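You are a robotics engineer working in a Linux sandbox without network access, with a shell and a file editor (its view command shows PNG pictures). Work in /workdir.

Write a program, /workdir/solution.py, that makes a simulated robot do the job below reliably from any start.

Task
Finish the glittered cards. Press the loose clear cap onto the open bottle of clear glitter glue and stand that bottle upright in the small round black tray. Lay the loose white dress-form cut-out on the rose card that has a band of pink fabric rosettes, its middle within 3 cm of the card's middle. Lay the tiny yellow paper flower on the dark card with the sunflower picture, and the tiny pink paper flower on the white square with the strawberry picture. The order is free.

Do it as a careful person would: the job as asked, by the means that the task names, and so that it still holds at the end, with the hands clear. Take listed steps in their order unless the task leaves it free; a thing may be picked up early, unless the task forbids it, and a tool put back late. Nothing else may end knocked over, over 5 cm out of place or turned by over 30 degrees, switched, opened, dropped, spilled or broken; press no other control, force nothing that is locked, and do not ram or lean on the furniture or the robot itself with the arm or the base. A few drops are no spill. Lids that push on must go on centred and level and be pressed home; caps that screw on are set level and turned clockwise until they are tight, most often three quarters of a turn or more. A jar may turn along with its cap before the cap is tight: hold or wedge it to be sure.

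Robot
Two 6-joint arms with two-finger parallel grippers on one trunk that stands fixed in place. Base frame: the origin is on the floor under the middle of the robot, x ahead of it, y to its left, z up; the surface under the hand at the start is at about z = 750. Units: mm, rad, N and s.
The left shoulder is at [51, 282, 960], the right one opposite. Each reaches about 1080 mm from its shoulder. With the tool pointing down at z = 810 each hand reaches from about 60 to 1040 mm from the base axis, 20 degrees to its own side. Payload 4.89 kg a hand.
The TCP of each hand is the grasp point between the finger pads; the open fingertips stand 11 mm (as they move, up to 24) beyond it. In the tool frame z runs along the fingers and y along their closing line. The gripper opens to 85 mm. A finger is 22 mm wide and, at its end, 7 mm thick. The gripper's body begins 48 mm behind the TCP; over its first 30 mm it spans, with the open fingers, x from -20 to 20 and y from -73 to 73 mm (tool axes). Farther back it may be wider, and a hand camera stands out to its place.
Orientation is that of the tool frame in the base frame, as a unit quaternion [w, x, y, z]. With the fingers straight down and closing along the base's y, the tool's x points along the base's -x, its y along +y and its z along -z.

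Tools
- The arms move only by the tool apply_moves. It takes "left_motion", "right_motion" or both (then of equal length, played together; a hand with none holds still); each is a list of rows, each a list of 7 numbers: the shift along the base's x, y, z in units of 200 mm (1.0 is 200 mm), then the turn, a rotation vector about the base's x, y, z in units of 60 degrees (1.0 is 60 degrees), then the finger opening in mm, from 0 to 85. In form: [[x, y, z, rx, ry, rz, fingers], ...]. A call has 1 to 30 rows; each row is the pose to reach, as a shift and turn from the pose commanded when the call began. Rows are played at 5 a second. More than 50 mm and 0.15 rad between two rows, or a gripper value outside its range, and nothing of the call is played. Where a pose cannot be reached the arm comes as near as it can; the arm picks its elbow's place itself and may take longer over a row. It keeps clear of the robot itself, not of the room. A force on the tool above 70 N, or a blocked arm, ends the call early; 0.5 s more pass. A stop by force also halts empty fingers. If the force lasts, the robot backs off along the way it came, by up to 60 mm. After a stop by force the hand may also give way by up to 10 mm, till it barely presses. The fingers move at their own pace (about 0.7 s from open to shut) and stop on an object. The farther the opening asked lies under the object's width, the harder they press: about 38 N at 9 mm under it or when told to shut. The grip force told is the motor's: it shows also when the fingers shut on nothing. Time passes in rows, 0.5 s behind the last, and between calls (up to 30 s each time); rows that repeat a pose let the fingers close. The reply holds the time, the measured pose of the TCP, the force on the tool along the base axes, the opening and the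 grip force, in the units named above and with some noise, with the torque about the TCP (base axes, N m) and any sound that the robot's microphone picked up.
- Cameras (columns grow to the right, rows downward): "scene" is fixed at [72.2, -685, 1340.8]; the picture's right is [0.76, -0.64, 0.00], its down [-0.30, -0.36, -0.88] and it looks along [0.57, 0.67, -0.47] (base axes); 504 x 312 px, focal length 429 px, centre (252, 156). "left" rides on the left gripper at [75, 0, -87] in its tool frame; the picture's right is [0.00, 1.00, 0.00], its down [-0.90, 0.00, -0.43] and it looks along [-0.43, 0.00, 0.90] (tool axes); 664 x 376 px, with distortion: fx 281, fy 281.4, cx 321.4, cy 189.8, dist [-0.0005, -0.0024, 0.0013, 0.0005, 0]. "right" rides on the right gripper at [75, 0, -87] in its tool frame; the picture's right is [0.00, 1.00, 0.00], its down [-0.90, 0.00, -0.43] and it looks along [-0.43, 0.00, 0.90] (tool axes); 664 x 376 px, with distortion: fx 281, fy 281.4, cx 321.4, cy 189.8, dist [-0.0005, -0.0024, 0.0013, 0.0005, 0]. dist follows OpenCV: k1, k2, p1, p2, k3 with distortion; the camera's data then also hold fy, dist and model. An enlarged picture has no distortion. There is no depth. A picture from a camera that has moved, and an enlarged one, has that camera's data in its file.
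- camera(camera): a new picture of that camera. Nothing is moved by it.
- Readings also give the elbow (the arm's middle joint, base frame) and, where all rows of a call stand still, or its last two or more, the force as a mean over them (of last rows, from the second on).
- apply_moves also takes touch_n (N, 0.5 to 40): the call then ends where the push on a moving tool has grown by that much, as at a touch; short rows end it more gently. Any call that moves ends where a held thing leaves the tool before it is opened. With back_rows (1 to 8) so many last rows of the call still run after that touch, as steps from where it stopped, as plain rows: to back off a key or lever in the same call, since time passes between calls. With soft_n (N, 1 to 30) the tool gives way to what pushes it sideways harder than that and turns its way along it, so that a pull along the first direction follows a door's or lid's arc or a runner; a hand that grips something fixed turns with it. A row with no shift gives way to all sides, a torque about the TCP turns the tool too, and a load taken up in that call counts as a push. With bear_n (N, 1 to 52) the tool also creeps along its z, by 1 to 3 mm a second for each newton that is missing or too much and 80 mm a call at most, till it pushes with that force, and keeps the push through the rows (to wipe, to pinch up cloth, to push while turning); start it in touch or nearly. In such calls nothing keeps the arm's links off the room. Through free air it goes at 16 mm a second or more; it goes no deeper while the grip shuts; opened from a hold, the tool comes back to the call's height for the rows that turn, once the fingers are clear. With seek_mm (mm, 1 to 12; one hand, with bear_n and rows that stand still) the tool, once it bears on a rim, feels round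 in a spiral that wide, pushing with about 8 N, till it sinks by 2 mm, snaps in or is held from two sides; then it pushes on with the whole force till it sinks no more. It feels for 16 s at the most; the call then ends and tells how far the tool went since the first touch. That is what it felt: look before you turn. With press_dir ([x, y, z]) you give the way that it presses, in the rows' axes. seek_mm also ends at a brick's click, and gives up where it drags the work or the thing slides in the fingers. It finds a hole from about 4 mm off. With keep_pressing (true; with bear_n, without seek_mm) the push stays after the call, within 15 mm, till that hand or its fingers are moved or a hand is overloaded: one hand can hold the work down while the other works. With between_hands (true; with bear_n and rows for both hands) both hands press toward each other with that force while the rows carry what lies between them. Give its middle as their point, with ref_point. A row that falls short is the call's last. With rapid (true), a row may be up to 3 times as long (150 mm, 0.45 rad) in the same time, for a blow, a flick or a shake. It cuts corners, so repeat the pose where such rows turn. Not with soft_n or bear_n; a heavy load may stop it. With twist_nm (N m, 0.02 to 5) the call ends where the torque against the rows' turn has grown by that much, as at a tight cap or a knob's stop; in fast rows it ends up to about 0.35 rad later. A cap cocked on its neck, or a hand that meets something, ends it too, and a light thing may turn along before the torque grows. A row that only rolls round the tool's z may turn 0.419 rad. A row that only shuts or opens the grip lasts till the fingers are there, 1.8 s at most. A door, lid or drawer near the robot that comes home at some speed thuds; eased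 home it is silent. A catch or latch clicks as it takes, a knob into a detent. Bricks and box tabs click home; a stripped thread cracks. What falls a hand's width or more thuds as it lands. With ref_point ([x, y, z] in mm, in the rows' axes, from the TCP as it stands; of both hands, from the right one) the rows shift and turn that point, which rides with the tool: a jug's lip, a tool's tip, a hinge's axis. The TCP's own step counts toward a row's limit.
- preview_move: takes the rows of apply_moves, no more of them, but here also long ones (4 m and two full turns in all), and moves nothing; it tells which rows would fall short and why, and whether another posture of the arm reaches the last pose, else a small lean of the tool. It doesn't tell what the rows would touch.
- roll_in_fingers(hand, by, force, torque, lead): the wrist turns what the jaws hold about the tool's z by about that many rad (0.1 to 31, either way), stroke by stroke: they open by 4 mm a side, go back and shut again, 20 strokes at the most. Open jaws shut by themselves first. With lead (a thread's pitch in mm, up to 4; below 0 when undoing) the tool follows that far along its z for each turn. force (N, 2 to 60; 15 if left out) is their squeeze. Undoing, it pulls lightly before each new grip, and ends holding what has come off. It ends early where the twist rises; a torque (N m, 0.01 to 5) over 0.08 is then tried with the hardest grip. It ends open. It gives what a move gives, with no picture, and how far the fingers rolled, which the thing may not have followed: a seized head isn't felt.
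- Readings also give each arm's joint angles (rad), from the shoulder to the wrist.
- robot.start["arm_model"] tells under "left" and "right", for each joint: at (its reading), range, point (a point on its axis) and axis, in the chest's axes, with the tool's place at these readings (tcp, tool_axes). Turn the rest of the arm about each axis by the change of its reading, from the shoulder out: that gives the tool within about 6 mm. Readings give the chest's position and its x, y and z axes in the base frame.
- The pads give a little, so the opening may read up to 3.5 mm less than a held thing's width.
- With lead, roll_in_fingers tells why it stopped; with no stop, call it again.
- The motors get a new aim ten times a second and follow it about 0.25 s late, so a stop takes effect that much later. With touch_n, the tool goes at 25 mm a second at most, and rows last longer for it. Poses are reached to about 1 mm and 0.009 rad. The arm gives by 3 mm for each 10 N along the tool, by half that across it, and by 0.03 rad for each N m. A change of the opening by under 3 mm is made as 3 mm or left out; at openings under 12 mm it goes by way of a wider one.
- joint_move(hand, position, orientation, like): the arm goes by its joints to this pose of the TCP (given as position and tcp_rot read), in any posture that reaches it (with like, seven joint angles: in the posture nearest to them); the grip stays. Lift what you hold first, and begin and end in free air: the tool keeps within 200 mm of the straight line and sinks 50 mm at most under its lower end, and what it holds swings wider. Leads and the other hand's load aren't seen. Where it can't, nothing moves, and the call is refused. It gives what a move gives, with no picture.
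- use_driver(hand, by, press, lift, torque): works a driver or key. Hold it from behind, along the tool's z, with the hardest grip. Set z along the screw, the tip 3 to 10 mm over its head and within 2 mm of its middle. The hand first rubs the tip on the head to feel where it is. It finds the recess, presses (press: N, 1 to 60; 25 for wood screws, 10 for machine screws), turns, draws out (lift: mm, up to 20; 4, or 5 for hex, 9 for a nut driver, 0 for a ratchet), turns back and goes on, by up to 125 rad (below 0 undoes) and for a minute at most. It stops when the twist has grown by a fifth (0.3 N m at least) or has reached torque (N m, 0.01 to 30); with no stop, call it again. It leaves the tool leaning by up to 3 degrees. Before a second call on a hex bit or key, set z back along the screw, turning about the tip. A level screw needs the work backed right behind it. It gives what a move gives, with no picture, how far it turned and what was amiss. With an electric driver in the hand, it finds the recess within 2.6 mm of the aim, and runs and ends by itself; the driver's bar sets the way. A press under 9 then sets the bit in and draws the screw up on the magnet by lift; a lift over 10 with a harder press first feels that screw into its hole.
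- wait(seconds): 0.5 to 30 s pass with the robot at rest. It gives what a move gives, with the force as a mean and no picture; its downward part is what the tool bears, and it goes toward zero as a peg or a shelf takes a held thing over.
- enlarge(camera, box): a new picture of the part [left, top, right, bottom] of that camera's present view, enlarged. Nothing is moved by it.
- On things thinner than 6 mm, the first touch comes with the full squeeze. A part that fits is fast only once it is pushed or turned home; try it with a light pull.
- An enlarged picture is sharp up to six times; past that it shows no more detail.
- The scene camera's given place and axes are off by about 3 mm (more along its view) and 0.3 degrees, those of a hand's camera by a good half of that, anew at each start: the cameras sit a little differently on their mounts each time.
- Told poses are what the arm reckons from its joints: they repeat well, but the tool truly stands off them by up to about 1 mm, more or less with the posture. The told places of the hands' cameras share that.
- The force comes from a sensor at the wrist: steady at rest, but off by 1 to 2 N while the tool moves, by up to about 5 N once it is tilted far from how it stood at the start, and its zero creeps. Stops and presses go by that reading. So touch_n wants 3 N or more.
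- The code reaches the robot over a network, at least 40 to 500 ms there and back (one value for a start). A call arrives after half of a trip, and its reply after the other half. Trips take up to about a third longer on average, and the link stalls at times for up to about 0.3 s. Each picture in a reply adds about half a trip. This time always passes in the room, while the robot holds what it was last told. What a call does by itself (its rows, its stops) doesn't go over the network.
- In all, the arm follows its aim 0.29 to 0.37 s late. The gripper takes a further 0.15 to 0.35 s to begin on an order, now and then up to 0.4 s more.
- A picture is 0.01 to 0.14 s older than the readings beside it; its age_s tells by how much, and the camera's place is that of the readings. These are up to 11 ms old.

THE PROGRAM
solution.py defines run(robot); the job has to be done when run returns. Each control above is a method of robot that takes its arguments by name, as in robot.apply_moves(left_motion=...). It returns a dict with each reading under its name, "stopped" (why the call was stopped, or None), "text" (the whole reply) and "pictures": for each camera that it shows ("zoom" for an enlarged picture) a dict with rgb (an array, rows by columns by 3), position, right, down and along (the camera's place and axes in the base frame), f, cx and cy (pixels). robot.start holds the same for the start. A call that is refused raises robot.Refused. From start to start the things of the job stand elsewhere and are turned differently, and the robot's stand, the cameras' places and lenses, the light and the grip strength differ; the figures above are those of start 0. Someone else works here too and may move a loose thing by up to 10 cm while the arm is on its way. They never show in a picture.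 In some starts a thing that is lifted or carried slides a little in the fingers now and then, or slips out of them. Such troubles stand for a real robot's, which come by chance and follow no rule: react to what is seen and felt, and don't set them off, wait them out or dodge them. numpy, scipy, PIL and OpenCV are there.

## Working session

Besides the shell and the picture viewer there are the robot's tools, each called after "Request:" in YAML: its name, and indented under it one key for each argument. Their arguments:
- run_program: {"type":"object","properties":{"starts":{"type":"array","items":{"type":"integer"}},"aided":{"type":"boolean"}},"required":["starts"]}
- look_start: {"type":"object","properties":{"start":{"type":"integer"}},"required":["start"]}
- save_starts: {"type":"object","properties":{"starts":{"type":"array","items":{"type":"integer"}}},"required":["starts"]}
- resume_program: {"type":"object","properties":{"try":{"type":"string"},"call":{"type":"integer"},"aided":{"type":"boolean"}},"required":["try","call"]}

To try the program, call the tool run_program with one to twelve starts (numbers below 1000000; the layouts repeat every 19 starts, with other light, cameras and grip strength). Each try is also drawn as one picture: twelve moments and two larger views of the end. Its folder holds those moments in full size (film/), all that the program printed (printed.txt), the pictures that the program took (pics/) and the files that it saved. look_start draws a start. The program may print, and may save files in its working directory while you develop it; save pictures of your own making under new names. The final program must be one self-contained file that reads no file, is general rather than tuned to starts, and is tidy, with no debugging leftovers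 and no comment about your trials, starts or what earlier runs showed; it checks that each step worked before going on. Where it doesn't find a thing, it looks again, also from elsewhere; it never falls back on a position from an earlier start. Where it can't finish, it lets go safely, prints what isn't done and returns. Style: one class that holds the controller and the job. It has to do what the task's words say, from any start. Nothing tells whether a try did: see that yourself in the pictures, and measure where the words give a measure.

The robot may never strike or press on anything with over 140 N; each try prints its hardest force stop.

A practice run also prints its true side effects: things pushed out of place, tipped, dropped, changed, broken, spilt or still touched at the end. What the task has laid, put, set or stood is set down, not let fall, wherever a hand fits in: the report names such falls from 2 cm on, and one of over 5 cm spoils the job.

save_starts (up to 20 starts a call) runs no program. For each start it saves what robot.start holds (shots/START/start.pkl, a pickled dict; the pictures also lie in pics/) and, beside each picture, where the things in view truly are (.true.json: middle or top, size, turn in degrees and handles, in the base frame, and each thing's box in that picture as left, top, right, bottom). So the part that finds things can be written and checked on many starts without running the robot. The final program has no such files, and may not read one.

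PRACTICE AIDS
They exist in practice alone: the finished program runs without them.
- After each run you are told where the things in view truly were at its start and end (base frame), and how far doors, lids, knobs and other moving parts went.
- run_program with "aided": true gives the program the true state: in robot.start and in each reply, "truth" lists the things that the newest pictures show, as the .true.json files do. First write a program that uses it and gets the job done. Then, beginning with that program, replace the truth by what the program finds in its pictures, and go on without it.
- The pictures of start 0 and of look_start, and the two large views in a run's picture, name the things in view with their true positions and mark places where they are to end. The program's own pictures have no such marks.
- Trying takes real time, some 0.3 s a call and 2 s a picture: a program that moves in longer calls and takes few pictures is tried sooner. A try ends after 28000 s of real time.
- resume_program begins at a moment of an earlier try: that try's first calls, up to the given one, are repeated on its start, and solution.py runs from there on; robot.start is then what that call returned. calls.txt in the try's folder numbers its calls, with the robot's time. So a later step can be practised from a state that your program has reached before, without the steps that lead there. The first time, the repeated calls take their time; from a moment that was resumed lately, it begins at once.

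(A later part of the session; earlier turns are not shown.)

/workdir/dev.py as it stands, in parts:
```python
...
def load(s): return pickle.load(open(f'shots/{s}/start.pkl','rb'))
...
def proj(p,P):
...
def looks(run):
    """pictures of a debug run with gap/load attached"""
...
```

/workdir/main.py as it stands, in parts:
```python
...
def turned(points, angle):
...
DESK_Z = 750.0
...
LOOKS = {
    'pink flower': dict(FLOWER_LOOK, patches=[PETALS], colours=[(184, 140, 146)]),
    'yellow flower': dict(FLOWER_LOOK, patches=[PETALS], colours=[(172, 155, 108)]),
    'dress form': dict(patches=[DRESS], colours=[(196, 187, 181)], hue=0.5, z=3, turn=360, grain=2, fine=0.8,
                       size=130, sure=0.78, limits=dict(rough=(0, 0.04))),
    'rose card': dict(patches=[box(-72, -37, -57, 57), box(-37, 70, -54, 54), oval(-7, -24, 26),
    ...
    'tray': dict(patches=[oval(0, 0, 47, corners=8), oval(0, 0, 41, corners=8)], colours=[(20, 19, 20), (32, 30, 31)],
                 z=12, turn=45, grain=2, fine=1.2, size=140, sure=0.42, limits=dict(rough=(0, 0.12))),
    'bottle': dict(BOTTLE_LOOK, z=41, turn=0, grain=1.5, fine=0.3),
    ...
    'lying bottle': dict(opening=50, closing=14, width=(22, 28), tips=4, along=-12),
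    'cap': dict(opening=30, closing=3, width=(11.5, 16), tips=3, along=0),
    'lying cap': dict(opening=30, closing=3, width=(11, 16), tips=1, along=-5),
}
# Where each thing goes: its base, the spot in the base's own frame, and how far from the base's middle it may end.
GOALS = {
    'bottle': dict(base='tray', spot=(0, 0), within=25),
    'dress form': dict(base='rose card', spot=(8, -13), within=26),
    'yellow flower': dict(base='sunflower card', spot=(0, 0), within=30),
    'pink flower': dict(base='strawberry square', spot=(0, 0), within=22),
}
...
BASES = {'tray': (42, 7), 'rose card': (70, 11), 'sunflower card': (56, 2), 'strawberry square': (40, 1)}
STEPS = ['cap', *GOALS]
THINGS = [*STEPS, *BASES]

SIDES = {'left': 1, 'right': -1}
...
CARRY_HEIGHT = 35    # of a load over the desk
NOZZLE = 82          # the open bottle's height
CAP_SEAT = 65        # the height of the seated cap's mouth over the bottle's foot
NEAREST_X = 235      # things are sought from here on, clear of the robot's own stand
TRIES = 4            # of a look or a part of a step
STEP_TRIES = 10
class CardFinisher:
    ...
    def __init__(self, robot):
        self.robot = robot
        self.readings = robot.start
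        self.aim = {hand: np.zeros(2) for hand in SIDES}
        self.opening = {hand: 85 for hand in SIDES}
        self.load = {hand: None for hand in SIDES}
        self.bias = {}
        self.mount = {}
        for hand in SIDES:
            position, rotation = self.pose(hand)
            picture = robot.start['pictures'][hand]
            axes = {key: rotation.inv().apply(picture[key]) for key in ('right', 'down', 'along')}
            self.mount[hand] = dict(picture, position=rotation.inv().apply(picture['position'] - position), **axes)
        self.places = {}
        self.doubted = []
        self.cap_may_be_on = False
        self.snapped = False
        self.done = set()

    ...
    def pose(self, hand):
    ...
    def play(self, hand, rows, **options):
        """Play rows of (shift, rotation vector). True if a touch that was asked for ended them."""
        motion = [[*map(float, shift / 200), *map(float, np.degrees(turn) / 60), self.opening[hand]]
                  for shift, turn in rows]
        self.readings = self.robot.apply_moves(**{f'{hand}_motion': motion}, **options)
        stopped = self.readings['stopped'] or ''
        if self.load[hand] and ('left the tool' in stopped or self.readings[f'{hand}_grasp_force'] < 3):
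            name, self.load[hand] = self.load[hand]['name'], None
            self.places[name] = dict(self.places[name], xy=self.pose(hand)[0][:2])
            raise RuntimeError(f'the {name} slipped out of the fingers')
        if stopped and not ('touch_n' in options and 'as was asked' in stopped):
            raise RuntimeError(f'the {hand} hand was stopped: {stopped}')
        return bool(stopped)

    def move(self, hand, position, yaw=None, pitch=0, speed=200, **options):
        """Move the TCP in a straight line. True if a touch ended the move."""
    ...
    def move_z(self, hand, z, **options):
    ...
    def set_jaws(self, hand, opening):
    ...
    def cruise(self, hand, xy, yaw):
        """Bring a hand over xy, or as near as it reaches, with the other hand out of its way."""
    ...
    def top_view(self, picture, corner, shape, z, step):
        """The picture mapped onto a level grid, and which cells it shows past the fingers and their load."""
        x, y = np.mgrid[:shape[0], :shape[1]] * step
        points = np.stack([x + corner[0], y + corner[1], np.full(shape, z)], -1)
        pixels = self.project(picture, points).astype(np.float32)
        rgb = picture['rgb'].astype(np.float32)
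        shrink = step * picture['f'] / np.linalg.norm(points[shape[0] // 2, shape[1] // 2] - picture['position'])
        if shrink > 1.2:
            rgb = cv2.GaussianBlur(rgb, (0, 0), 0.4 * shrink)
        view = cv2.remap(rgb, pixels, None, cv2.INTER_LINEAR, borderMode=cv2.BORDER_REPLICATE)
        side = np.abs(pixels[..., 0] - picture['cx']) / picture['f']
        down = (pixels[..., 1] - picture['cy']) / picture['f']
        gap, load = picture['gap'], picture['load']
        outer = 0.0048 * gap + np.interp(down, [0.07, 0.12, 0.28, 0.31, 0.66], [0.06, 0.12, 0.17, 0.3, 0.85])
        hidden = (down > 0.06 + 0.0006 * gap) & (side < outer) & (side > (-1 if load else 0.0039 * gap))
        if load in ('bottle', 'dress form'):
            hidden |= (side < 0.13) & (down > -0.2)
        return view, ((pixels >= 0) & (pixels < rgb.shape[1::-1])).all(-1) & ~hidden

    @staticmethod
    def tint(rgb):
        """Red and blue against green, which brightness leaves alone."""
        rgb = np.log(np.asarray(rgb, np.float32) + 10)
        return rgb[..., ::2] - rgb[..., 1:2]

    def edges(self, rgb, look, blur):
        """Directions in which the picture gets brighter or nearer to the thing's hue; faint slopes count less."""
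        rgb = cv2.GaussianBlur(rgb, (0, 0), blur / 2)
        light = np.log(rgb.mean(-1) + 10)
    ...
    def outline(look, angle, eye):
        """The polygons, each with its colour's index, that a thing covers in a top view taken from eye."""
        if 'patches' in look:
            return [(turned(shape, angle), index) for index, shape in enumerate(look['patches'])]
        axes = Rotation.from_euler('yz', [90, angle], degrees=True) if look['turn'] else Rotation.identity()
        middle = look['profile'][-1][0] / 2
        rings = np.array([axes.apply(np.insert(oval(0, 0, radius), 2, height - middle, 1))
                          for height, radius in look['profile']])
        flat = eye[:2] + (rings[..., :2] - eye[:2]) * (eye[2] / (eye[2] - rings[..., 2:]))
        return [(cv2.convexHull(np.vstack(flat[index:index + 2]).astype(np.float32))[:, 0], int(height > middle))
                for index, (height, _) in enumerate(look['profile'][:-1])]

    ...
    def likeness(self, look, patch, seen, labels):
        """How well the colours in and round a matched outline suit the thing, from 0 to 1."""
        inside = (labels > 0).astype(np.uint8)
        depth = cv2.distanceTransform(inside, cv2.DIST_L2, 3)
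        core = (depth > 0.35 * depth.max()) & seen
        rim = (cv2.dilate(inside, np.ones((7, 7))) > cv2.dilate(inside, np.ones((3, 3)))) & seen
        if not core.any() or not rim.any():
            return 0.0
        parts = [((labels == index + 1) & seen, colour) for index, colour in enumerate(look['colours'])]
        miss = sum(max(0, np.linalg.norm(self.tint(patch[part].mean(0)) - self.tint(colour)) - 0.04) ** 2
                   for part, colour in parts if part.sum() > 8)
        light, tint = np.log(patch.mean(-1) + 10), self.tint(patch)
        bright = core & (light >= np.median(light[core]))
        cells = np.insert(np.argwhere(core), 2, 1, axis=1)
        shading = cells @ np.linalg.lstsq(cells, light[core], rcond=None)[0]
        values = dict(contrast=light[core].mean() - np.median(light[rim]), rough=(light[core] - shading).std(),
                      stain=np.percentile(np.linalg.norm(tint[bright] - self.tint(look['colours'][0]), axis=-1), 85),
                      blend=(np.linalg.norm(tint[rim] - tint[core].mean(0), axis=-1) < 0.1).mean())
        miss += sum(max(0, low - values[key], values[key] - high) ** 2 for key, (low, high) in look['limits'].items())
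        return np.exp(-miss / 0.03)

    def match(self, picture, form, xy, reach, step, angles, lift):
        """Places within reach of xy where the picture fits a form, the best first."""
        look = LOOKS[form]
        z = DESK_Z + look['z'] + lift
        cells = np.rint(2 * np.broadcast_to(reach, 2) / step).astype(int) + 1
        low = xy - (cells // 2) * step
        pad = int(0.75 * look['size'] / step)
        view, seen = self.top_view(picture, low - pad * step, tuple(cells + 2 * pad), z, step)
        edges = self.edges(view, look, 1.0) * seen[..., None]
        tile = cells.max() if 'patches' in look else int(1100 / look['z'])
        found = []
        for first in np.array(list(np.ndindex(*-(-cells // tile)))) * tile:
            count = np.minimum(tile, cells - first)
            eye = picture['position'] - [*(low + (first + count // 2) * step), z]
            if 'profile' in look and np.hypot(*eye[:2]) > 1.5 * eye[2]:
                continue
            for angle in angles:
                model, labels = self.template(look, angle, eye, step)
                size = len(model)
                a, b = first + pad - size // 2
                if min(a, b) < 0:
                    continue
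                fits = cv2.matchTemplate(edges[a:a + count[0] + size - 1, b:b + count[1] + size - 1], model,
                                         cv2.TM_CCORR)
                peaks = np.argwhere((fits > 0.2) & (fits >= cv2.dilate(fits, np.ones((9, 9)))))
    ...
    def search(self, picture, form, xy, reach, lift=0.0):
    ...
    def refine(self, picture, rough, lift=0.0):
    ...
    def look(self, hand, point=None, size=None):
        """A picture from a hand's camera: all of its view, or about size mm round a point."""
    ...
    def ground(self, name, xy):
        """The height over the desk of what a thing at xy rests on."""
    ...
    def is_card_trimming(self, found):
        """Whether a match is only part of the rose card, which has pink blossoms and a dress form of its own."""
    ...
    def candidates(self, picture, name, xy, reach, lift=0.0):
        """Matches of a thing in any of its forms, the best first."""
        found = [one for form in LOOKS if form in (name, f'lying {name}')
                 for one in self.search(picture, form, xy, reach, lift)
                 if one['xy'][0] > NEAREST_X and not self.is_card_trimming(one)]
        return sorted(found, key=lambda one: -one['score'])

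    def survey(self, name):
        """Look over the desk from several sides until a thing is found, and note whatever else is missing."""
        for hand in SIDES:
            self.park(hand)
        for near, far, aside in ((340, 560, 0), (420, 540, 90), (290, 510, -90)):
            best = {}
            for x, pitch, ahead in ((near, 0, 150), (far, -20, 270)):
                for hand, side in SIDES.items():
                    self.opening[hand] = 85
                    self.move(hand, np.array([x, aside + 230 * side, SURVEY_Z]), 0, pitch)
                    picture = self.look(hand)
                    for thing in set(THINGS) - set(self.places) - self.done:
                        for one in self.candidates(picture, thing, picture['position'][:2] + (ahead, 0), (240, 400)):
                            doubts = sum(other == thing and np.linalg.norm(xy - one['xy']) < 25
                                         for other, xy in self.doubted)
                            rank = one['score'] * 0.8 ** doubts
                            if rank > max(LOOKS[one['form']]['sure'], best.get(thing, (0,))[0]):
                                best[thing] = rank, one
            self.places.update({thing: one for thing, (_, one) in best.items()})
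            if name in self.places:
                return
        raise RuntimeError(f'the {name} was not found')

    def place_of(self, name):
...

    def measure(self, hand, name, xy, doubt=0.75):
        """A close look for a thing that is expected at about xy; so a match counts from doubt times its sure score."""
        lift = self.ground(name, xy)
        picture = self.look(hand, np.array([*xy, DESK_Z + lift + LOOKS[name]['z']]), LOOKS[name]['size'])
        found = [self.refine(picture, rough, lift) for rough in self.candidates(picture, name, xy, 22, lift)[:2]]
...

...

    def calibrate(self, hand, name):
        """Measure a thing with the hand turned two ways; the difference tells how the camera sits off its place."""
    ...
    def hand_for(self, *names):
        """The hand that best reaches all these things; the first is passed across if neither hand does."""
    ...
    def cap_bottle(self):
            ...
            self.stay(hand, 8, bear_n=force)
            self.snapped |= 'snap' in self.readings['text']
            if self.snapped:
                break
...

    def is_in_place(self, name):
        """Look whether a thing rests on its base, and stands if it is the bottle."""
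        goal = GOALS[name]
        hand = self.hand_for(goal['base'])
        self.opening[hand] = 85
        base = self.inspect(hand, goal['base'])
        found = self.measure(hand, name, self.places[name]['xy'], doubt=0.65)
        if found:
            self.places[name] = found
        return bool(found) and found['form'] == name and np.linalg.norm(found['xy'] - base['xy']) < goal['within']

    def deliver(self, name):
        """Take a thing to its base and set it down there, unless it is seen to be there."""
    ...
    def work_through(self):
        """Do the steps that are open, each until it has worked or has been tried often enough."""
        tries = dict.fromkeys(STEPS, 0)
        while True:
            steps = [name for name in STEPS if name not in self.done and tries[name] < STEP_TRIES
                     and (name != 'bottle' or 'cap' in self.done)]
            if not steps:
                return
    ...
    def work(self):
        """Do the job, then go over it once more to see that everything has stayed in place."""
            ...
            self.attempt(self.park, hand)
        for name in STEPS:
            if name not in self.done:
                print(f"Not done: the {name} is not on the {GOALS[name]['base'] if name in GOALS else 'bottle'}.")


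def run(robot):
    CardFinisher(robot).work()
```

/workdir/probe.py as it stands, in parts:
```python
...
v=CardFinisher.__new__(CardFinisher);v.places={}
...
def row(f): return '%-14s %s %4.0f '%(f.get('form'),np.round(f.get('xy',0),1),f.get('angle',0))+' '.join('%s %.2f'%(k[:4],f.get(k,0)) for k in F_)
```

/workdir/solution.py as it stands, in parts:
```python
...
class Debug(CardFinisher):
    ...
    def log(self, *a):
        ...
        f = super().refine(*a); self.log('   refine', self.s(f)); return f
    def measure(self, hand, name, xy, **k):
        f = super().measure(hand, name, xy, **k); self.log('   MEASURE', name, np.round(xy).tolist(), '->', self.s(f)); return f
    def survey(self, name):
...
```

```bash
cd /workdir; cat > ev5.py <<'EOF'
# the dress where it truly lay, in each picture that shows it
import sys,re
from dev import *
from probe import *
for run in sys.argv[1].split(','):
    T=[]
    for l in open(f'runs/{run}/log.txt'):
        m=re.search(r'dress form (\[.*?\]) ([-\d.]+) (\d+)',l)
        if 'TRUE' in l and m: T.append((float(l.split()[0]),np.array(eval(m[1])),float(m[2]),int(m[3])))
    seen=set()
    for p in looks(run):
        t=[t for t in T if t[0]<=p['t']+1e-6][-1]
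        if p['load']=='dress form' or t[1][0]<600 : continue
        key=(tuple(np.round(p['position'],-1)),p['size'],tuple(t[1]))
        uv=proj(p,t[1])
        if key in seen or not(0<uv[0]<p['rgb'].shape[1] and 0<uv[1]<p['rgb'].shape[0]): continue
        seen.add(key)
        out=[]
        for lift in (0,11):
            F=v.search(p,'dress form',t[1][:2].astype(float),16,lift)
            f=v.refine(p,F[0],lift) if F else {}
            out.append('%.2f/%.2f r%.3f'%(F[0]['score'] if F else 0,f.get('score',0),f.get('rough',0)))
        print(run[-2:],p['n'],p['size'],t[1],t[3],out,'cont %.2f stain %.2f'%(f.get('contrast',0),f.get('stain',0)))
EOF
python ev5.py 008_start26,008_start27,008_start23 | head -60
```

```text
26 128 200 [657  32 767] 9 ['0.66/0.75 r0.001', '0.68/0.79 r0.001'] cont 0.23 stain 0.05
26 129 130 [657  32 767] 9 ['0.74/0.78 r0.003', '0.69/0.74 r0.003'] cont 0.28 stain 0.04
26 131 130 [657  32 767] 10 ['0.79/0.86 r0.032', '0.80/0.83 r0.032'] cont 0.44 stain 0.04
26 132 0 [657  32 767] 10 ['0.79/0.83 r0.031', '0.80/0.92 r0.034'] cont 0.84 stain 0.03
26 133 130 [657  32 767] 10 ['0.69/0.67 r0.060', '0.71/0.78 r0.061'] cont 0.24 stain 0.06
26 135 200 [735  16 762] 5 ['0.62/0.66 r0.057', '0.55/0.74 r0.064'] cont 0.19 stain 0.03
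26 136 130 [735  16 762] 5 ['0.62/0.66 r0.061', '0.57/0.76 r0.067'] cont 0.18 stain 0.03
26 137 170 [735  16 762] 5 ['0.47/0.51 r0.003', '0.48/0.54 r0.002'] cont 0.26 stain 0.06
26 139 170 [735  16 762] 5 ['0.42/0.30 r0.091', '0.47/0.34 r0.084'] cont 0.15 stain 0.06
26 147 0 [735  16 762] 5 ['0.00/0.00 r0.000', '0.00/0.00 r0.000'] cont 0.00 stain 0.00
26 148 0 [735  16 762] 5 ['0.00/0.00 r0.000', '0.00/0.00 r0.000'] cont 0.00 stain 0.00
26 149 0 [735  16 762] 5 ['0.68/0.65 r0.003', '0.69/0.73 r0.003'] cont 0.25 stain 0.04
26 150 0 [735  16 762] 5 ['0.65/0.60 r0.006', '0.66/0.66 r0.006'] cont 0.26 stain 0.04
26 151 0 [735  16 762] 5 ['0.00/0.00 r0.000', '0.00/0.00 r0.000'] cont 0.00 stain 0.00
26 152 0 [735  16 762] 5 ['0.69/0.59 r0.004', '0.73/0.66 r0.004'] cont 0.21 stain 0.05
26 153 0 [735  16 762] 5 ['0.65/0.66 r0.005', '0.66/0.72 r0.004'] cont 0.28 stain 0.04
26 154 0 [735  16 762] 5 ['0.60/0.49 r0.003', '0.62/0.56 r0.003'] cont 0.17 stain 0.05
26 155 0 [735  16 762] 5 ['0.50/0.55 r0.003', '0.66/0.59 r0.003'] cont 0.19 stain 0.04
26 156 0 [735  16 762] 5 ['0.00/0.00 r0.000', '0.00/0.00 r0.000'] cont 0.00 stain 0.00
26 157 0 [735  16 762] 5 ['0.68/0.61 r0.004', '0.71/0.69 r0.004'] cont 0.24 stain 0.04
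26 158 0 [735  16 762] 5 ['0.69/0.57 r0.008', '0.68/0.61 r0.008'] cont 0.26 stain 0.03
26 163 0 [735  16 762] 5 ['0.00/0.00 r0.000', '0.00/0.00 r0.000'] cont 0.00 stain 0.00
26 168 0 [735  16 762] 5 ['0.00/0.00 r0.000', '0.00/0.00 r0.000'] cont 0.00 stain 0.00
26 183 0 [735  16 762] 5 ['0.00/0.00 r0.000', '0.00/0.00 r0.000'] cont 0.00 stain 0.00
26 208 0 [735  16 762] 5 ['0.00/0.00 r0.000', '0.00/0.00 r0.000'] cont 0.00 stain 0.00
26 267 200 [735  16 762] 5 ['0.61/0.64 r0.064', '0.55/0.73 r0.070'] cont 0.18 stain 0.03
26 268 130 [735  16 762] 5 ['0.62/0.65 r0.064', '0.57/0.74 r0.070'] cont 0.17 stain 0.03
27 124 200 [706  64 766] 22 ['0.74/0.73 r0.002', '0.73/0.73 r0.025'] cont 0.21 stain 0.05
27 126 200 [706  64 767] 23 ['0.76/0.74 r0.002', '0.73/0.72 r0.002'] cont 0.21 stain 0.05
27 129 0 [708  64 767] 14 ['0.39/0.33 r0.002', '0.40/0.34 r0.003'] cont 0.14 stain 0.05
27 130 0 [708  64 767] 14 ['0.00/0.00 r0.000', '0.00/0.00 r0.000'] cont 0.00 stain 0.00
27 131 0 [708  64 767] 14 ['0.67/0.55 r0.002', '0.67/0.61 r0.002'] cont 0.40 stain 0.05
27 132 0 [708  64 767] 14 ['0.59/0.49 r0.056', '0.61/0.54 r0.031'] cont 0.64 stain 0.08
27 133 0 [708  64 767] 14 ['0.00/0.00 r0.000', '0.00/0.00 r0.000'] cont 0.00 stain 0.00
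27 134 0 [708  64 767] 14 ['0.00/0.00 r0.000', '0.00/0.00 r0.000'] cont 0.00 stain 0.00
27 135 0 [708  64 767] 14 ['0.66/0.55 r0.002', '0.66/0.60 r0.002'] cont 0.46 stain 0.05
27 136 0 [708  64 767] 14 ['0.62/0.50 r0.017', '0.64/0.57 r0.011'] cont 0.52 stain 0.09
27 137 0 [708  64 767] 14 ['0.54/0.41 r0.041', '0.55/0.47 r0.044'] cont 0.25 stain 0.05
27 138 0 [708  64 767] 14 ['0.00/0.00 r0.000', '0.00/0.00 r0.000'] cont 0.00 stain 0.00
27 139 0 [708  64 767] 14 ['0.63/0.51 r0.003', '0.64/0.58 r0.002'] cont 0.38 stain 0.06
27 140 0 [708  64 767] 14 ['0.51/0.42 r0.073', '0.50/0.46 r0.094'] cont 0.63 stain 0.09
27 146 0 [708  64 767] 14 ['0.00/0.00 r0.000', '0.00/0.00 r0.000'] cont 0.00 stain 0.00
27 150 0 [708  64 767] 14 ['0.00/0.00 r0.000', '0.00/0.00 r0.000'] cont 0.00 stain 0.00
27 153 0 [708  64 767] 14 ['0.43/0.35 r0.119', '0.40/0.34 r0.111'] cont 0.12 stain 0.05
27 157 0 [708  64 767] 14 ['0.00/0.00 r0.000', '0.00/0.00 r0.000'] cont 0.00 stain 0.00
27 166 0 [708  64 767] 14 ['0.00/0.00 r0.000', '0.00/0.00 r0.000'] cont 0.00 stain 0.00
27 225 170 [708  64 767] 14 ['0.71/0.62 r0.004', '0.73/0.72 r0.004'] cont 1.10 stain 0.08
27 227 170 [708  64 767] 14 ['0.59/0.47 r0.036', '0.64/0.59 r0.003'] cont 1.08 stain 0.08
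27 267 0 [708  64 767] 14 ['0.53/0.42 r0.035', '0.55/0.46 r0.033'] cont 0.27 stain 0.05
23 121 200 [733  20 762] 5 ['0.55/0.57 r0.048', '0.54/0.71 r0.055'] cont 0.22 stain 0.05
23 122 130 [733  20 762] 5 ['0.56/0.57 r0.050', '0.55/0.73 r0.057'] cont 0.19 stain 0.05
23 123 170 [733  20 762] 5 ['0.52/0.56 r0.002', '0.49/0.61 r0.002'] cont 0.35 stain 0.06
23 125 170 [733  20 762] 5 ['0.38/0.28 r0.110', '0.48/0.36 r0.094'] cont 0.28 stain 0.08
23 132 0 [733  20 762] 5 ['0.41/0.00 r0.031', '0.44/0.00 r0.031'] cont 0.32 stain 0.05
23 137 0 [733  20 762] 5 ['0.00/0.00 r0.000', '0.00/0.00 r0.000'] cont 0.00 stain 0.00
23 138 0 [733  20 762] 5 ['0.00/0.00 r0.000', '0.00/0.00 r0.000'] cont 0.00 stain 0.00
23 139 0 [733  20 762] 5 ['0.65/0.62 r0.005', '0.65/0.72 r0.005'] cont 0.29 stain 0.06
23 140 0 [733  20 762] 5 ['0.64/0.58 r0.003', '0.65/0.65 r0.003'] cont 0.26 stain 0.05
23 141 0 [733  20 762] 5 ['0.00/0.00 r0.000', '0.00/0.00 r0.000'] cont 0.00 stain 0.00
23 142 0 [733  20 762] 5 ['0.59/0.53 r0.004', '0.60/0.56 r0.003'] cont 0.26 stain 0.05
```

```bash
cd /workdir; python -c "
from dev import *
import subprocess
A={p['n']:p['file'] for p in looks('008_start26')};B={p['n']:p['file'] for p in looks('008_start27')}
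subprocess.run(['python','mont.py','/tmp/a.png','2','0.85',A[133],A[136],B[126],B[131]])
"
```

```text
(no output)
```

View /tmp/a.png

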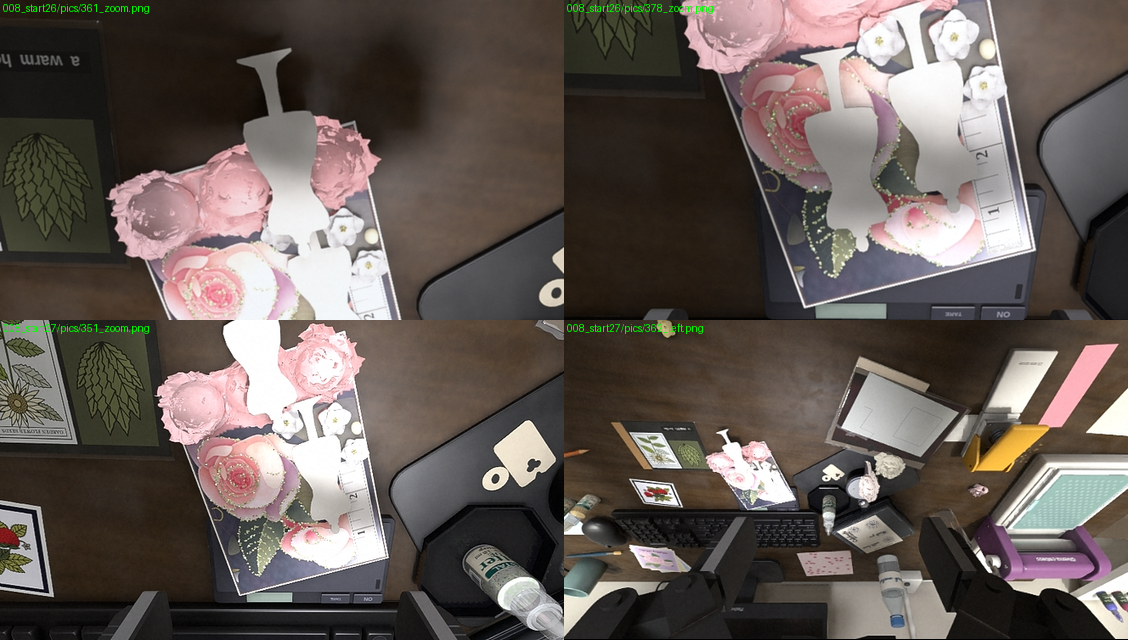

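```bash
cd /workdir; cp main.py main_v1.txt; cat > /tmp/ed.py <<'EOF'
s=open('main.py').read()
def rep(a,b,n=1):
    global s
    assert s.count(a)==n,(s.count(a),a)
    s=s.replace(a,b)
rep("""    'cap': dict(opening=30, closing=3, width=(11.5, 16), tips=3, along=0),
    'lying cap': dict(opening=30, closing=3, width=(11, 16), tips=1, along=-5),""",
"""    'cap': dict(opening=30, closing=3, width=(10.5, 16), tips=3, along=0),
    'lying cap': dict(opening=30, closing=3, width=(10.5, 16), tips=1, along=-5),""")
rep("""GOALS = {
    'bottle'""","""GOALS = {
    'cap': dict(base='bottle'),
    'bottle'""")
rep("""STEPS = ['cap', *GOALS]
THINGS = [*STEPS, *BASES]
""","")
rep("""        self.doubted = []
""","""        self.doubted = []
        self.lost = set()
""")
rep("""        self.readings = self.robot.apply_moves(**{f'{hand}_motion': motion}, **options)
        stopped = self.readings['stopped'] or ''
""","""        start = self.pose(hand)[0][:2]
        self.readings = self.robot.apply_moves(**{f'{hand}_motion': motion}, **options)
        self.snapped |= 'snap' in self.readings['text']
        stopped = self.readings['stopped'] or ''
""")
rep("""            self.places[name] = dict(self.places[name], xy=self.pose(hand)[0][:2])
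""","""            way = self.pose(hand)[0][:2] - start
            self.places[name] = dict(self.places[name], xy=start + way * (1 - RUN_ON / max(RUN_ON, np.hypot(*way))))
""")
rep("""NOZZLE = 82 ""","""RUN_ON = 55          # how far a carrying hand goes on after it has lost its load
NOZZLE = 82 """)
rep("""        return view, ((pixels >= 0) & (pixels < rgb.shape[1::-1])).all(-1) & ~hidden
""","""        return view, ((pixels >= 0) & (pixels < rgb.shape[1::-1])).all(-1) & ~hidden

    def behind_bottle(self, eye, points):
        \"\"\"Which points on the desk the standing bottle covers, as seen from eye.\"\"\"
        bottle = self.places.get('bottle')
        if not bottle or bottle['form'] != 'bottle':
            return np.zeros(points.shape[:-1], bool)
        lean = (bottle['xy'] - eye[:2]) * NOZZLE / max(eye[2] - DESK_Z - NOZZLE, 50)
        share = np.clip((points - bottle['xy']) @ lean / (lean @ lean), 0, 1)
        return np.linalg.norm(points - bottle['xy'] - share[..., None] * lean, axis=-1) < 19
""")
rep("""        edges = self.edges(view, look, 1.0) * seen[..., None]
""","""        if 'patches' in look:
            seen &= ~self.behind_bottle(picture['position'], low + step * (np.dstack(np.indices(seen.shape)) - pad))
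        edges = self.edges(view, look, 1.0) * seen[..., None]
""")
rep("""        found = [one for form in LOOKS if form in (name, f'lying {name}')
                 for one in self.search(picture, form, xy, reach, lift)
                 if one['xy'][0] > NEAREST_X and not self.is_card_trimming(one)]
        return sorted(found, key=lambda one: -one['score'])
""","""        found = []
        for form in (name, f'lying {name}'):
            if form in LOOKS and not any(one['score'] > 0.8 for one in found):
                found += [one for one in self.search(picture, form, xy, reach, lift)
                          if one['xy'][0] > NEAREST_X and not self.is_card_trimming(one)]
        return sorted(found, key=lambda one: -one['score'])
""")
rep("for thing in set(THINGS) - set(self.places) - self.done:","for thing in {*GOALS, *BASES} - set(self.places) - self.done:")
rep("""        raise RuntimeError(f'the {name} was not found')
""","""        self.lost.add(name)
        raise RuntimeError(f'the {name} was not found')
""")
a=s.index("    def measure(");b=s.index("    def calibrate(")
s=s[:a]+'''    def measure(self, hand, name, xy):
        """A close look for a thing that is expected at about xy, so that a somewhat weaker match counts too."""
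        lift = self.ground(name, xy)
        picture = self.look(hand, np.array([*xy, DESK_Z + lift + LOOKS[name]['z']]), LOOKS[name]['size'])
        found = [self.refine(picture, rough, lift) for rough in self.candidates(picture, name, xy, 22, lift)[:2]]
        best = max(found, key=lambda one: one['score'], default=None)
        if best is None or best['score'] < 0.8 * LOOKS[name]['sure']:
            return None
        return dict(best, xy=best['xy'] - turned(self.bias.get(hand, (0, 0)), self.aim[hand][0]))

    def hover(self, hand, name, xy, yaw):
        """Measure a thing from right over it, following it if it lies a little way off xy."""
        for _ in range(TRIES):
            self.cruise(hand, xy + turned((20, 0), yaw), yaw)
            found = self.measure(hand, name, xy)
            if not found or np.linalg.norm(found['xy'] - xy) < 10:
                return found
            xy = found['xy']
        return None

    def guesses(self, hand, name):
        """Places where a thing may be: where it was last seen, then whatever looks like it from a step back."""
        xy = self.places[name]['xy']
        yield xy
        for back, aside in ((50, 0), (90, 50), (90, -50)):
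            self.cruise(hand, np.array([max(xy[0] - back, 280), xy[1] + aside]), 0)
            for one in self.candidates(self.look(hand), name, xy, 150)[:2]:
                if one['score'] > 0.65 * LOOKS[name]['sure']:
                    yield one['xy']

    def inspect(self, hand, name, yaw=0):
        """Measure a thing closely; if it has been moved, look round for it."""
        for xy in self.guesses(hand, name):
            found = self.hover(hand, name, xy, yaw)
            if found:
                self.places[name] = found
                return found
        self.doubted.append((name, self.places.pop(name)['xy']))
        raise RuntimeError(f'the {name} is not where it was seen')

'''+s[b:]
rep("""            self.snapped |= 'snap' in self.readings['text']
            if self.snapped:""","""            if self.snapped:""")
a=s.index("    def is_in_place(");b=s.index("    def deliver(")
s=s[:a]+'''    def is_in_place(self, name):
        """Look whether a thing rests on its base."""
        goal = GOALS[name]
        hand = self.hand_for(goal['base'])
        self.opening[hand] = 85
        found = self.inspect(hand, name)
        if found['form'] != name:
            raise RuntimeError(f'the {name} has fallen over')
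        return np.linalg.norm(found['xy'] - self.inspect(hand, goal['base'])['xy']) < goal['within']

'''+s[b:]
rep("""        tries = dict.fromkeys(STEPS, 0)
        while True:
            steps = [name for name in STEPS if name not in self.done and tries[name] < STEP_TRIES
                     and (name != 'bottle' or 'cap' in self.done)]
""","""        tries = dict.fromkeys(GOALS, 0)
        self.lost.clear()
        while True:
            steps = [name for name, goal in GOALS.items()
                     if name not in self.done and tries[name] < STEP_TRIES and not {name, goal['base']} & self.lost]
""")
rep("""        for name in STEPS:
            if name not in self.done:
                print(f"Not done: the {name} is not on the {GOALS[name]['base'] if name in GOALS else 'bottle'}.")""",
"""        for name, goal in GOALS.items():
            if name not in self.done:
                print(f"Not done: the {name} is not on the {goal['base']}.")""")
open('main.py','w').write(s)
EOF
python /tmp/ed.py; python - <<'EOF'
from dev import *
from probe import *
for run in ['008_start21','008_start23','008_start25','008_start26','008_start27','008_start30','007_start0']:
    L=looks(run)
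    t=[l for l in open(f'runs/{run}/log.txt') if 'paint tray [' in l][0]
    c=np.array(eval(t.split('paint tray ')[1].split(']')[0]+']'),float)[:2]
    for p in L:
        if p['size']==140 and np.linalg.norm(p['position'][:2]-c)<100:
            for pl in ({},{'bottle':dict(form='bottle',xy=c)}):
                v.places=pl
                F=v.search(p,'tray',c,22); f=v.refine(p,F[0]) if F else {}
                print(run[-2:],p['n'],p['load'],len(pl),row(f),c)
EOF
```

```text
21 9 None 0 tray           [835.2 165.8]    1 scor 0.86 edge 0.89 miss 0.00 cont -0.49 roug 0.15 blen 0.81 stai 0.04 [834. 167.]
21 9 None 1 tray           [834.8 165.8]   -1 scor 0.82 edge 0.89 miss 0.00 cont -0.17 roug 0.17 blen 0.78 stai 0.03 [834. 167.]
21 11 bottle 0 tray           [834.8 167. ]   -1 scor 0.84 edge 0.84 miss 0.00 cont -0.43 roug 0.07 blen 0.83 stai 0.05 [834. 167.]
21 11 bottle 1 tray           [834.8 167. ]   -1 scor 0.84 edge 0.84 miss 0.00 cont -0.43 roug 0.07 blen 0.83 stai 0.05 [834. 167.]
21 12 None 0 tray           [844. 189.]   26 scor 0.00 edge 0.23 miss 0.00 cont 0.06 roug 0.50 blen 0.84 stai 0.07 [834. 167.]
21 12 None 1 tray           [834.8 167. ]    1 scor 0.77 edge 0.90 miss 0.00 cont -0.20 roug 0.19 blen 0.78 stai 0.03 [834. 167.]
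23 9 None 0 tray           [781.2 169. ]    0 scor 0.83 edge 0.89 miss 0.01 cont -0.48 roug 0.16 blen 0.80 stai 0.07 [784. 167.]
23 9 None 1 tray           [781.2 169. ]    0 scor 0.75 edge 0.88 miss 0.01 cont -0.14 roug 0.18 blen 0.75 stai 0.07 [784. 167.]
23 11 None 0 tray           [780. 169.]    0 scor 0.80 edge 0.90 miss 0.01 cont -0.38 roug 0.17 blen 0.81 stai 0.07 [784. 167.]
23 11 None 1 tray           [780. 169.]    0 scor 0.69 edge 0.89 miss 0.01 cont -0.20 roug 0.20 blen 0.77 stai 0.07 [784. 167.]
23 15 bottle 0 tray           [779.6 169. ]    0 scor 0.80 edge 0.81 miss 0.00 cont -0.32 roug 0.07 blen 0.87 stai 0.07 [784. 167.]
23 15 bottle 1 tray           [779.6 169. ]    0 scor 0.80 edge 0.81 miss 0.00 cont -0.32 roug 0.07 blen 0.87 stai 0.07 [784. 167.]
23 16 None 0 tray           [780. 169.]   13 scor 0.00 edge 0.62 miss 0.02 cont 0.43 roug 0.62 blen 0.85 stai 0.11 [784. 167.]
23 16 None 1 tray           [780. 169.]   -2 scor 0.05 edge 0.87 miss 0.01 cont -0.15 roug 0.41 blen 0.84 stai 0.07 [784. 167.]
25 9 None 0 tray           [783.2 116.2]    1 scor 0.88 edge 0.91 miss 0.00 cont -0.45 roug 0.15 blen 0.85 stai 0.03 [784. 117.]
25 9 None 1 tray           [782.8 116.2]    0 scor 0.84 edge 0.92 miss 0.00 cont -0.14 roug 0.17 blen 0.83 stai 0.03 [784. 117.]
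25 11 bottle 0 tray           [782.8 115.8]    0 scor 0.82 edge 0.82 miss 0.00 cont -0.34 roug 0.07 blen 0.83 stai 0.07 [784. 117.]
25 11 bottle 1 tray           [782.8 115.8]    0 scor 0.82 edge 0.82 miss 0.00 cont -0.34 roug 0.07 blen 0.83 stai 0.07 [784. 117.]
25 12 None 0 tray           [792.  138.2]   26 scor 0.00 edge 0.22 miss 0.00 cont 0.16 roug 0.51 blen 0.84 stai 0.07 [784. 117.]
25 12 None 1 tray           [782.8 116.2]    0 scor 0.79 edge 0.92 miss 0.00 cont -0.17 roug 0.19 blen 0.84 stai 0.03 [784. 117.]
26 12 None 0 tray           [785.2 166.2]   -1 scor 0.88 edge 0.90 miss 0.00 cont -0.44 roug 0.15 blen 0.85 stai 0.04 [784. 167.]
26 12 None 1 tray           [784.8 166.2]    1 scor 0.85 edge 0.90 miss 0.00 cont -0.12 roug 0.16 blen 0.84 stai 0.03 [784. 167.]
26 14 bottle 0 tray           [784.8 166.2]   -1 scor 0.83 edge 0.83 miss 0.00 cont -0.37 roug 0.07 blen 0.84 stai 0.04 [784. 167.]
26 14 bottle 1 tray           [784.8 166.2]   -1 scor 0.83 edge 0.83 miss 0.00 cont -0.37 roug 0.07 blen 0.84 stai 0.04 [784. 167.]
26 15 None 0 tray           [798.8 180.2]    3 scor 0.00 edge 0.22 miss 0.00 cont 0.54 roug 0.51 blen 0.73 stai 0.08 [784. 167.]
26 15 None 1 tray           [784.8 165. ]    1 scor 0.77 edge 0.91 miss 0.00 cont -0.20 roug 0.19 blen 0.80 stai 0.03 [784. 167.]
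27 9 None 0 tray           [834. 217.]    1 scor 0.88 edge 0.92 miss 0.00 cont -0.45 roug 0.16 blen 0.71 stai 0.05 [834. 217.]
27 9 None 1 tray           [834. 217.]    1 scor 0.79 edge 0.92 miss 0.00 cont -0.19 roug 0.19 blen 0.64 stai 0.05 [834. 217.]
27 11 bottle 0 tray           [833.6 217. ]   -1 scor 0.85 edge 0.85 miss 0.00 cont -0.33 roug 0.08 blen 0.84 stai 0.08 [834. 217.]
27 11 bottle 1 tray           [833.6 217. ]   -1 scor 0.85 edge 0.85 miss 0.00 cont -0.33 roug 0.08 blen 0.84 stai 0.08 [834. 217.]
27 12 None 0 tray           [842.8 240.2]   24 scor 0.00 edge 0.22 miss 0.01 cont 0.07 roug 0.51 blen 0.94 stai 0.09 [834. 217.]
27 12 None 1 tray           [834. 217.]    1 scor 0.74 edge 0.92 miss 0.00 cont -0.21 roug 0.20 blen 0.66 stai 0.05 [834. 217.]
30 9 None 0 tray           [784.  268.2]    0 scor 0.80 edge 0.86 miss 0.00 cont -0.14 roug 0.16 blen 0.88 stai 0.05 [784. 267.]
30 9 None 1 tray           [784.  268.2]    0 scor 0.67 edge 0.85 miss 0.00 cont -0.01 roug 0.20 blen 0.86 stai 0.05 [784. 267.]
30 11 bottle 0 tray           [782.8 267.8]    0 scor 0.80 edge 0.81 miss 0.00 cont -0.31 roug 0.08 blen 0.88 stai 0.06 [784. 267.]
30 11 bottle 1 tray           [782.8 267.8]    0 scor 0.80 edge 0.81 miss 0.00 cont -0.31 roug 0.08 blen 0.88 stai 0.06 [784. 267.]
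30 12 None 0 tray           [792.8 291.4]   26 scor 0.00 edge 0.21 miss 0.01 cont 0.10 roug 0.53 blen 0.97 stai 0.09 [784. 267.]
30 12 None 1 tray           [784.  268.2]    0 scor 0.66 edge 0.85 miss 0.00 cont -0.13 roug 0.21 blen 0.86 stai 0.05 [784. 267.]
t0 12 None 0 tray           [882. 167.]    1 scor 0.81 edge 0.84 miss 0.00 cont -0.31 roug 0.16 blen 0.82 stai 0.03 [884. 167.]
t0 12 None 1 tray           [882. 167.]    1 scor 0.79 edge 0.87 miss 0.00 cont -0.15 roug 0.17 blen 0.78 stai 0.02 [884. 167.]
t0 19 None 0 tray           [882. 167.]    1 scor 0.80 edge 0.84 miss 0.00 cont -0.32 roug 0.16 blen 0.82 stai 0.03 [884. 167.]
t0 19 None 1 tray           [882. 167.]    4 scor 0.77 edge 0.85 miss 0.00 cont -0.19 roug 0.18 blen 0.79 stai 0.02 [884. 167.]
```

```bash
cd /workdir; python - <<'EOF'
s=open('main.py').read()
s=s.replace("""        values = dict(contrast=light[core].mean() - np.median(light[rim]), rough=(light[core] - shading).std(),
""","""        values = dict(contrast=light[core].mean() - np.median(light[rim]),
                      rough=np.percentile(abs(light[core] - shading), 68),
""").replace("axis=-1) < 19","axis=-1) < 22")
open('main.py','w').write(s)
EOF
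python - <<'EOF'
from dev import *
from probe import *
for run in ['008_start21','008_start23','008_start30']:
    L=looks(run)
    t=[l for l in open(f'runs/{run}/log.txt') if 'paint tray [' in l][0]
    c=np.array(eval(t.split('paint tray ')[1].split(']')[0]+']'),float)[:2]
    for p in L:
        if p['size']==140 and np.linalg.norm(p['position'][:2]-c)<100 and not p['load']:
            for pl in ({},{'bottle':dict(form='bottle',xy=c)}):
                v.places=pl
                F=v.search(p,'tray',c,22); f=v.refine(p,F[0]) if F else {}
                print(run[-2:],p['n'],p['load'],len(pl),row(f),c)
EOF
python ev2.py tray rose dress
```

```text
21 9 None 0 tray           [835.2 165.8]    1 scor 0.88 edge 0.89 miss 0.00 cont -0.49 roug 0.14 blen 0.81 stai 0.04 [834. 167.]
21 9 None 1 tray           [834.8 166.2]   45 scor 0.79 edge 0.91 miss 0.00 cont -0.16 roug 0.19 blen 0.77 stai 0.03 [834. 167.]
21 12 None 0 tray           [848.  180.6]    3 scor 0.00 edge 0.21 miss 0.00 cont 0.63 roug 0.49 blen 0.76 stai 0.08 [834. 167.]
21 12 None 1 tray           [834.8 166.2]   45 scor 0.65 edge 0.92 miss 0.00 cont -0.15 roug 0.22 blen 0.75 stai 0.03 [834. 167.]
23 9 None 0 tray           [781.2 169. ]    0 scor 0.85 edge 0.89 miss 0.01 cont -0.48 roug 0.14 blen 0.80 stai 0.07 [784. 167.]
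23 9 None 1 tray           [780. 169.]    0 scor 0.68 edge 0.88 miss 0.01 cont -0.17 roug 0.20 blen 0.79 stai 0.07 [784. 167.]
23 11 None 0 tray           [780. 169.]    0 scor 0.84 edge 0.90 miss 0.01 cont -0.38 roug 0.15 blen 0.81 stai 0.07 [784. 167.]
23 11 None 1 tray           [780. 169.]    0 scor 0.63 edge 0.90 miss 0.01 cont -0.18 roug 0.22 blen 0.77 stai 0.07 [784. 167.]
23 16 None 0 tray           [802.  191.4]    2 scor 0.00 edge 0.23 miss 0.02 cont 0.23 roug 0.62 blen 0.80 stai 0.09 [784. 167.]
23 16 None 1 tray           [781.2 169. ]    0 scor 0.61 edge 0.89 miss 0.01 cont -0.22 roug 0.22 blen 0.77 stai 0.07 [784. 167.]
30 9 None 0 tray           [784.  268.2]    0 scor 0.83 edge 0.86 miss 0.00 cont -0.14 roug 0.15 blen 0.88 stai 0.05 [784. 267.]
30 9 None 1 tray           [784.  268.2]    0 scor 0.57 edge 0.85 miss 0.00 cont -0.02 roug 0.23 blen 0.86 stai 0.05 [784. 267.]
30 12 None 0 tray           [792.8 291.4]   26 scor 0.00 edge 0.21 miss 0.01 cont 0.10 roug 0.55 blen 0.97 stai 0.09 [784. 267.]
30 12 None 1 tray           [784.  268.2]    0 scor 0.59 edge 0.85 miss 0.00 cont -0.09 roug 0.22 blen 0.85 stai 0.05 [784. 267.]
         score  edge  miss contr rough blend stain
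   weak 006_start10 near:dress 0
dress form 0.69s
  coarse
     min  0.93  0.94  0.00  1.24  0.00  0.00  0.01
     max  0.97  0.97  0.01  1.33  0.01  0.01  0.07
  fine
     min  0.84  0.84  0.00  1.10  0.00  0.00  0.01
     max  0.97  0.98  0.01  1.29  0.01  0.24  0.06
   false  0.74  0.75  0.00  0.97  0.05  0.28  0.05 [594, -68]
   false  0.74  0.75  0.00  1.05  0.05  0.30  0.08 [609, -193]
   false  0.72  0.73  0.00  1.17  0.05  0.51  0.20 [961, -322]
rose card 0.47s
  coarse
     min  0.70  0.70  0.00  0.99  0.12  0.14  0.18
     max  0.78  0.78  0.03  1.08  0.18  0.33  0.21
  fine
     min  0.37  0.54  0.00  0.61  0.09  0.24  0.15
     max  0.71  0.71  0.17  1.00  0.21  0.40  0.20
   false  0.42  0.62  0.11  1.11  0.12  0.62  0.17 [999, 276]
   false  0.40  0.54  0.09  1.27  0.08  0.01  0.17 [694, -413]
   false  0.39  0.46  0.05  1.25  0.38  0.61  0.13 [868, 45]
tray 0.11s
  coarse
     min  0.59  0.64  0.00 -0.53  0.04  0.63  0.02
     max  0.75  0.76  0.02  0.08  0.10  0.84  0.08
  fine
     min  0.41  0.49  0.00 -0.29  0.02  0.35  0.04
     max  0.89  0.90  0.09  0.18  0.14  0.87  0.14
   false  0.38  0.39  0.01 -0.01  0.01  0.93  0.06 [225, 233]
   false  0.37  0.39  0.01  0.00  0.04  0.99  0.06 [229, 32]
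   false  0.36  0.39  0.03 -0.07  0.03  0.83  0.10 [227, -73]
```

```bash
cd /workdir; python - <<'EOF'
s=open('main.py').read()
s=s.replace("limits=dict(rough=(0, 0.12))","limits=dict(rough=(0, 0.15))").replace("limits=dict(rough=(0, 0.04))","limits=dict(rough=(0, 0.04), stain=(0, 0.09))")
open('main.py','w').write(s)
d=open('debug.txt').read()
d=d.replace("""    def measure(self, hand, name, xy, **k):
        f = super().measure(hand, name, xy, **k)""","""    def measure(self, hand, name, xy):
        f = super().measure(hand, name, xy)""")
d=d.replace("""def run(robot):
    Debug(robot).work()""","""class Harness(Debug):
    '''practice only: provokes the mishaps named in SCEN once each'''
    def __init__(self, robot):
        super().__init__(robot)
        self.todo = set(SCEN.split(','))
        self.rng = np.random.default_rng(int(abs(robot.start['left_position'][0]) * 10 + robot.start['right_position'][2] * 1000))
    def once(self, key):
        if key in self.todo:
            self.todo.discard(key); self.log('HARNESS', key); return True
    def measure(self, hand, name, xy):
        if name == 'bottle' and self.load[hand] and self.load[hand]['name'] == 'cap' and self.once('cap'):
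            self.move(hand, self.pose(hand)[0] + [*turned((30, 0), self.rng.uniform(-90, 90)), 0])
            self.set_jaws(hand, 30)
        return super().measure(hand, name, xy)
    def carry(self, hand, xy, yaw):
        name = self.load[hand]['name']
        if name == 'bottle' and self.once('bottle'):
            p = self.pose(hand)[0]
            self.move_z(hand, p[2] + 35)
            self.move(hand, np.array([*(p[:2] + (xy - p[:2]) * self.rng.uniform(0.1, 0.9)), p[2] + 30]), self.rng.uniform(-60, 60), self.rng.choice([-30, 30]))
            self.set_jaws(hand, 50)
        if name in ('dress form', 'pink flower', 'yellow flower') and self.once(name.split()[0]):
            p = self.pose(hand)[0]
            super().carry(hand, p[:2] + (xy - p[:2]) * self.rng.uniform(0.5, 0.95), yaw)
            self.set_jaws(hand, 50)
        super().carry(hand, xy, yaw)
    def inspect(self, hand, name, yaw=0):
        if self.once('moved ' + name):
            self.places[name]['xy'] = self.places[name]['xy'] + turned((100, 0), self.rng.uniform(0, 360))
        return super().inspect(hand, name, yaw)
    def deliver(self, name):
        if name == 'dress form' and 'short' in self.todo:
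            self.done |= set(GOALS); raise SystemExit
        super().deliver(name)
def run(robot):
    try: Harness(robot).work()
    except SystemExit: pass""")
open('debug.txt','w').write(d)
EOF
cat > mk.sh <<'EOF'
#!/bin/bash
# mk.sh SCEN : debug build
( cat main.py; echo; echo "SCEN = '$1'"; cat debug.txt ) > solution.py; python -m py_compile solution.py
EOF
chmod +x mk.sh; ./mk.sh cap,short
```

```text
(no output)
```

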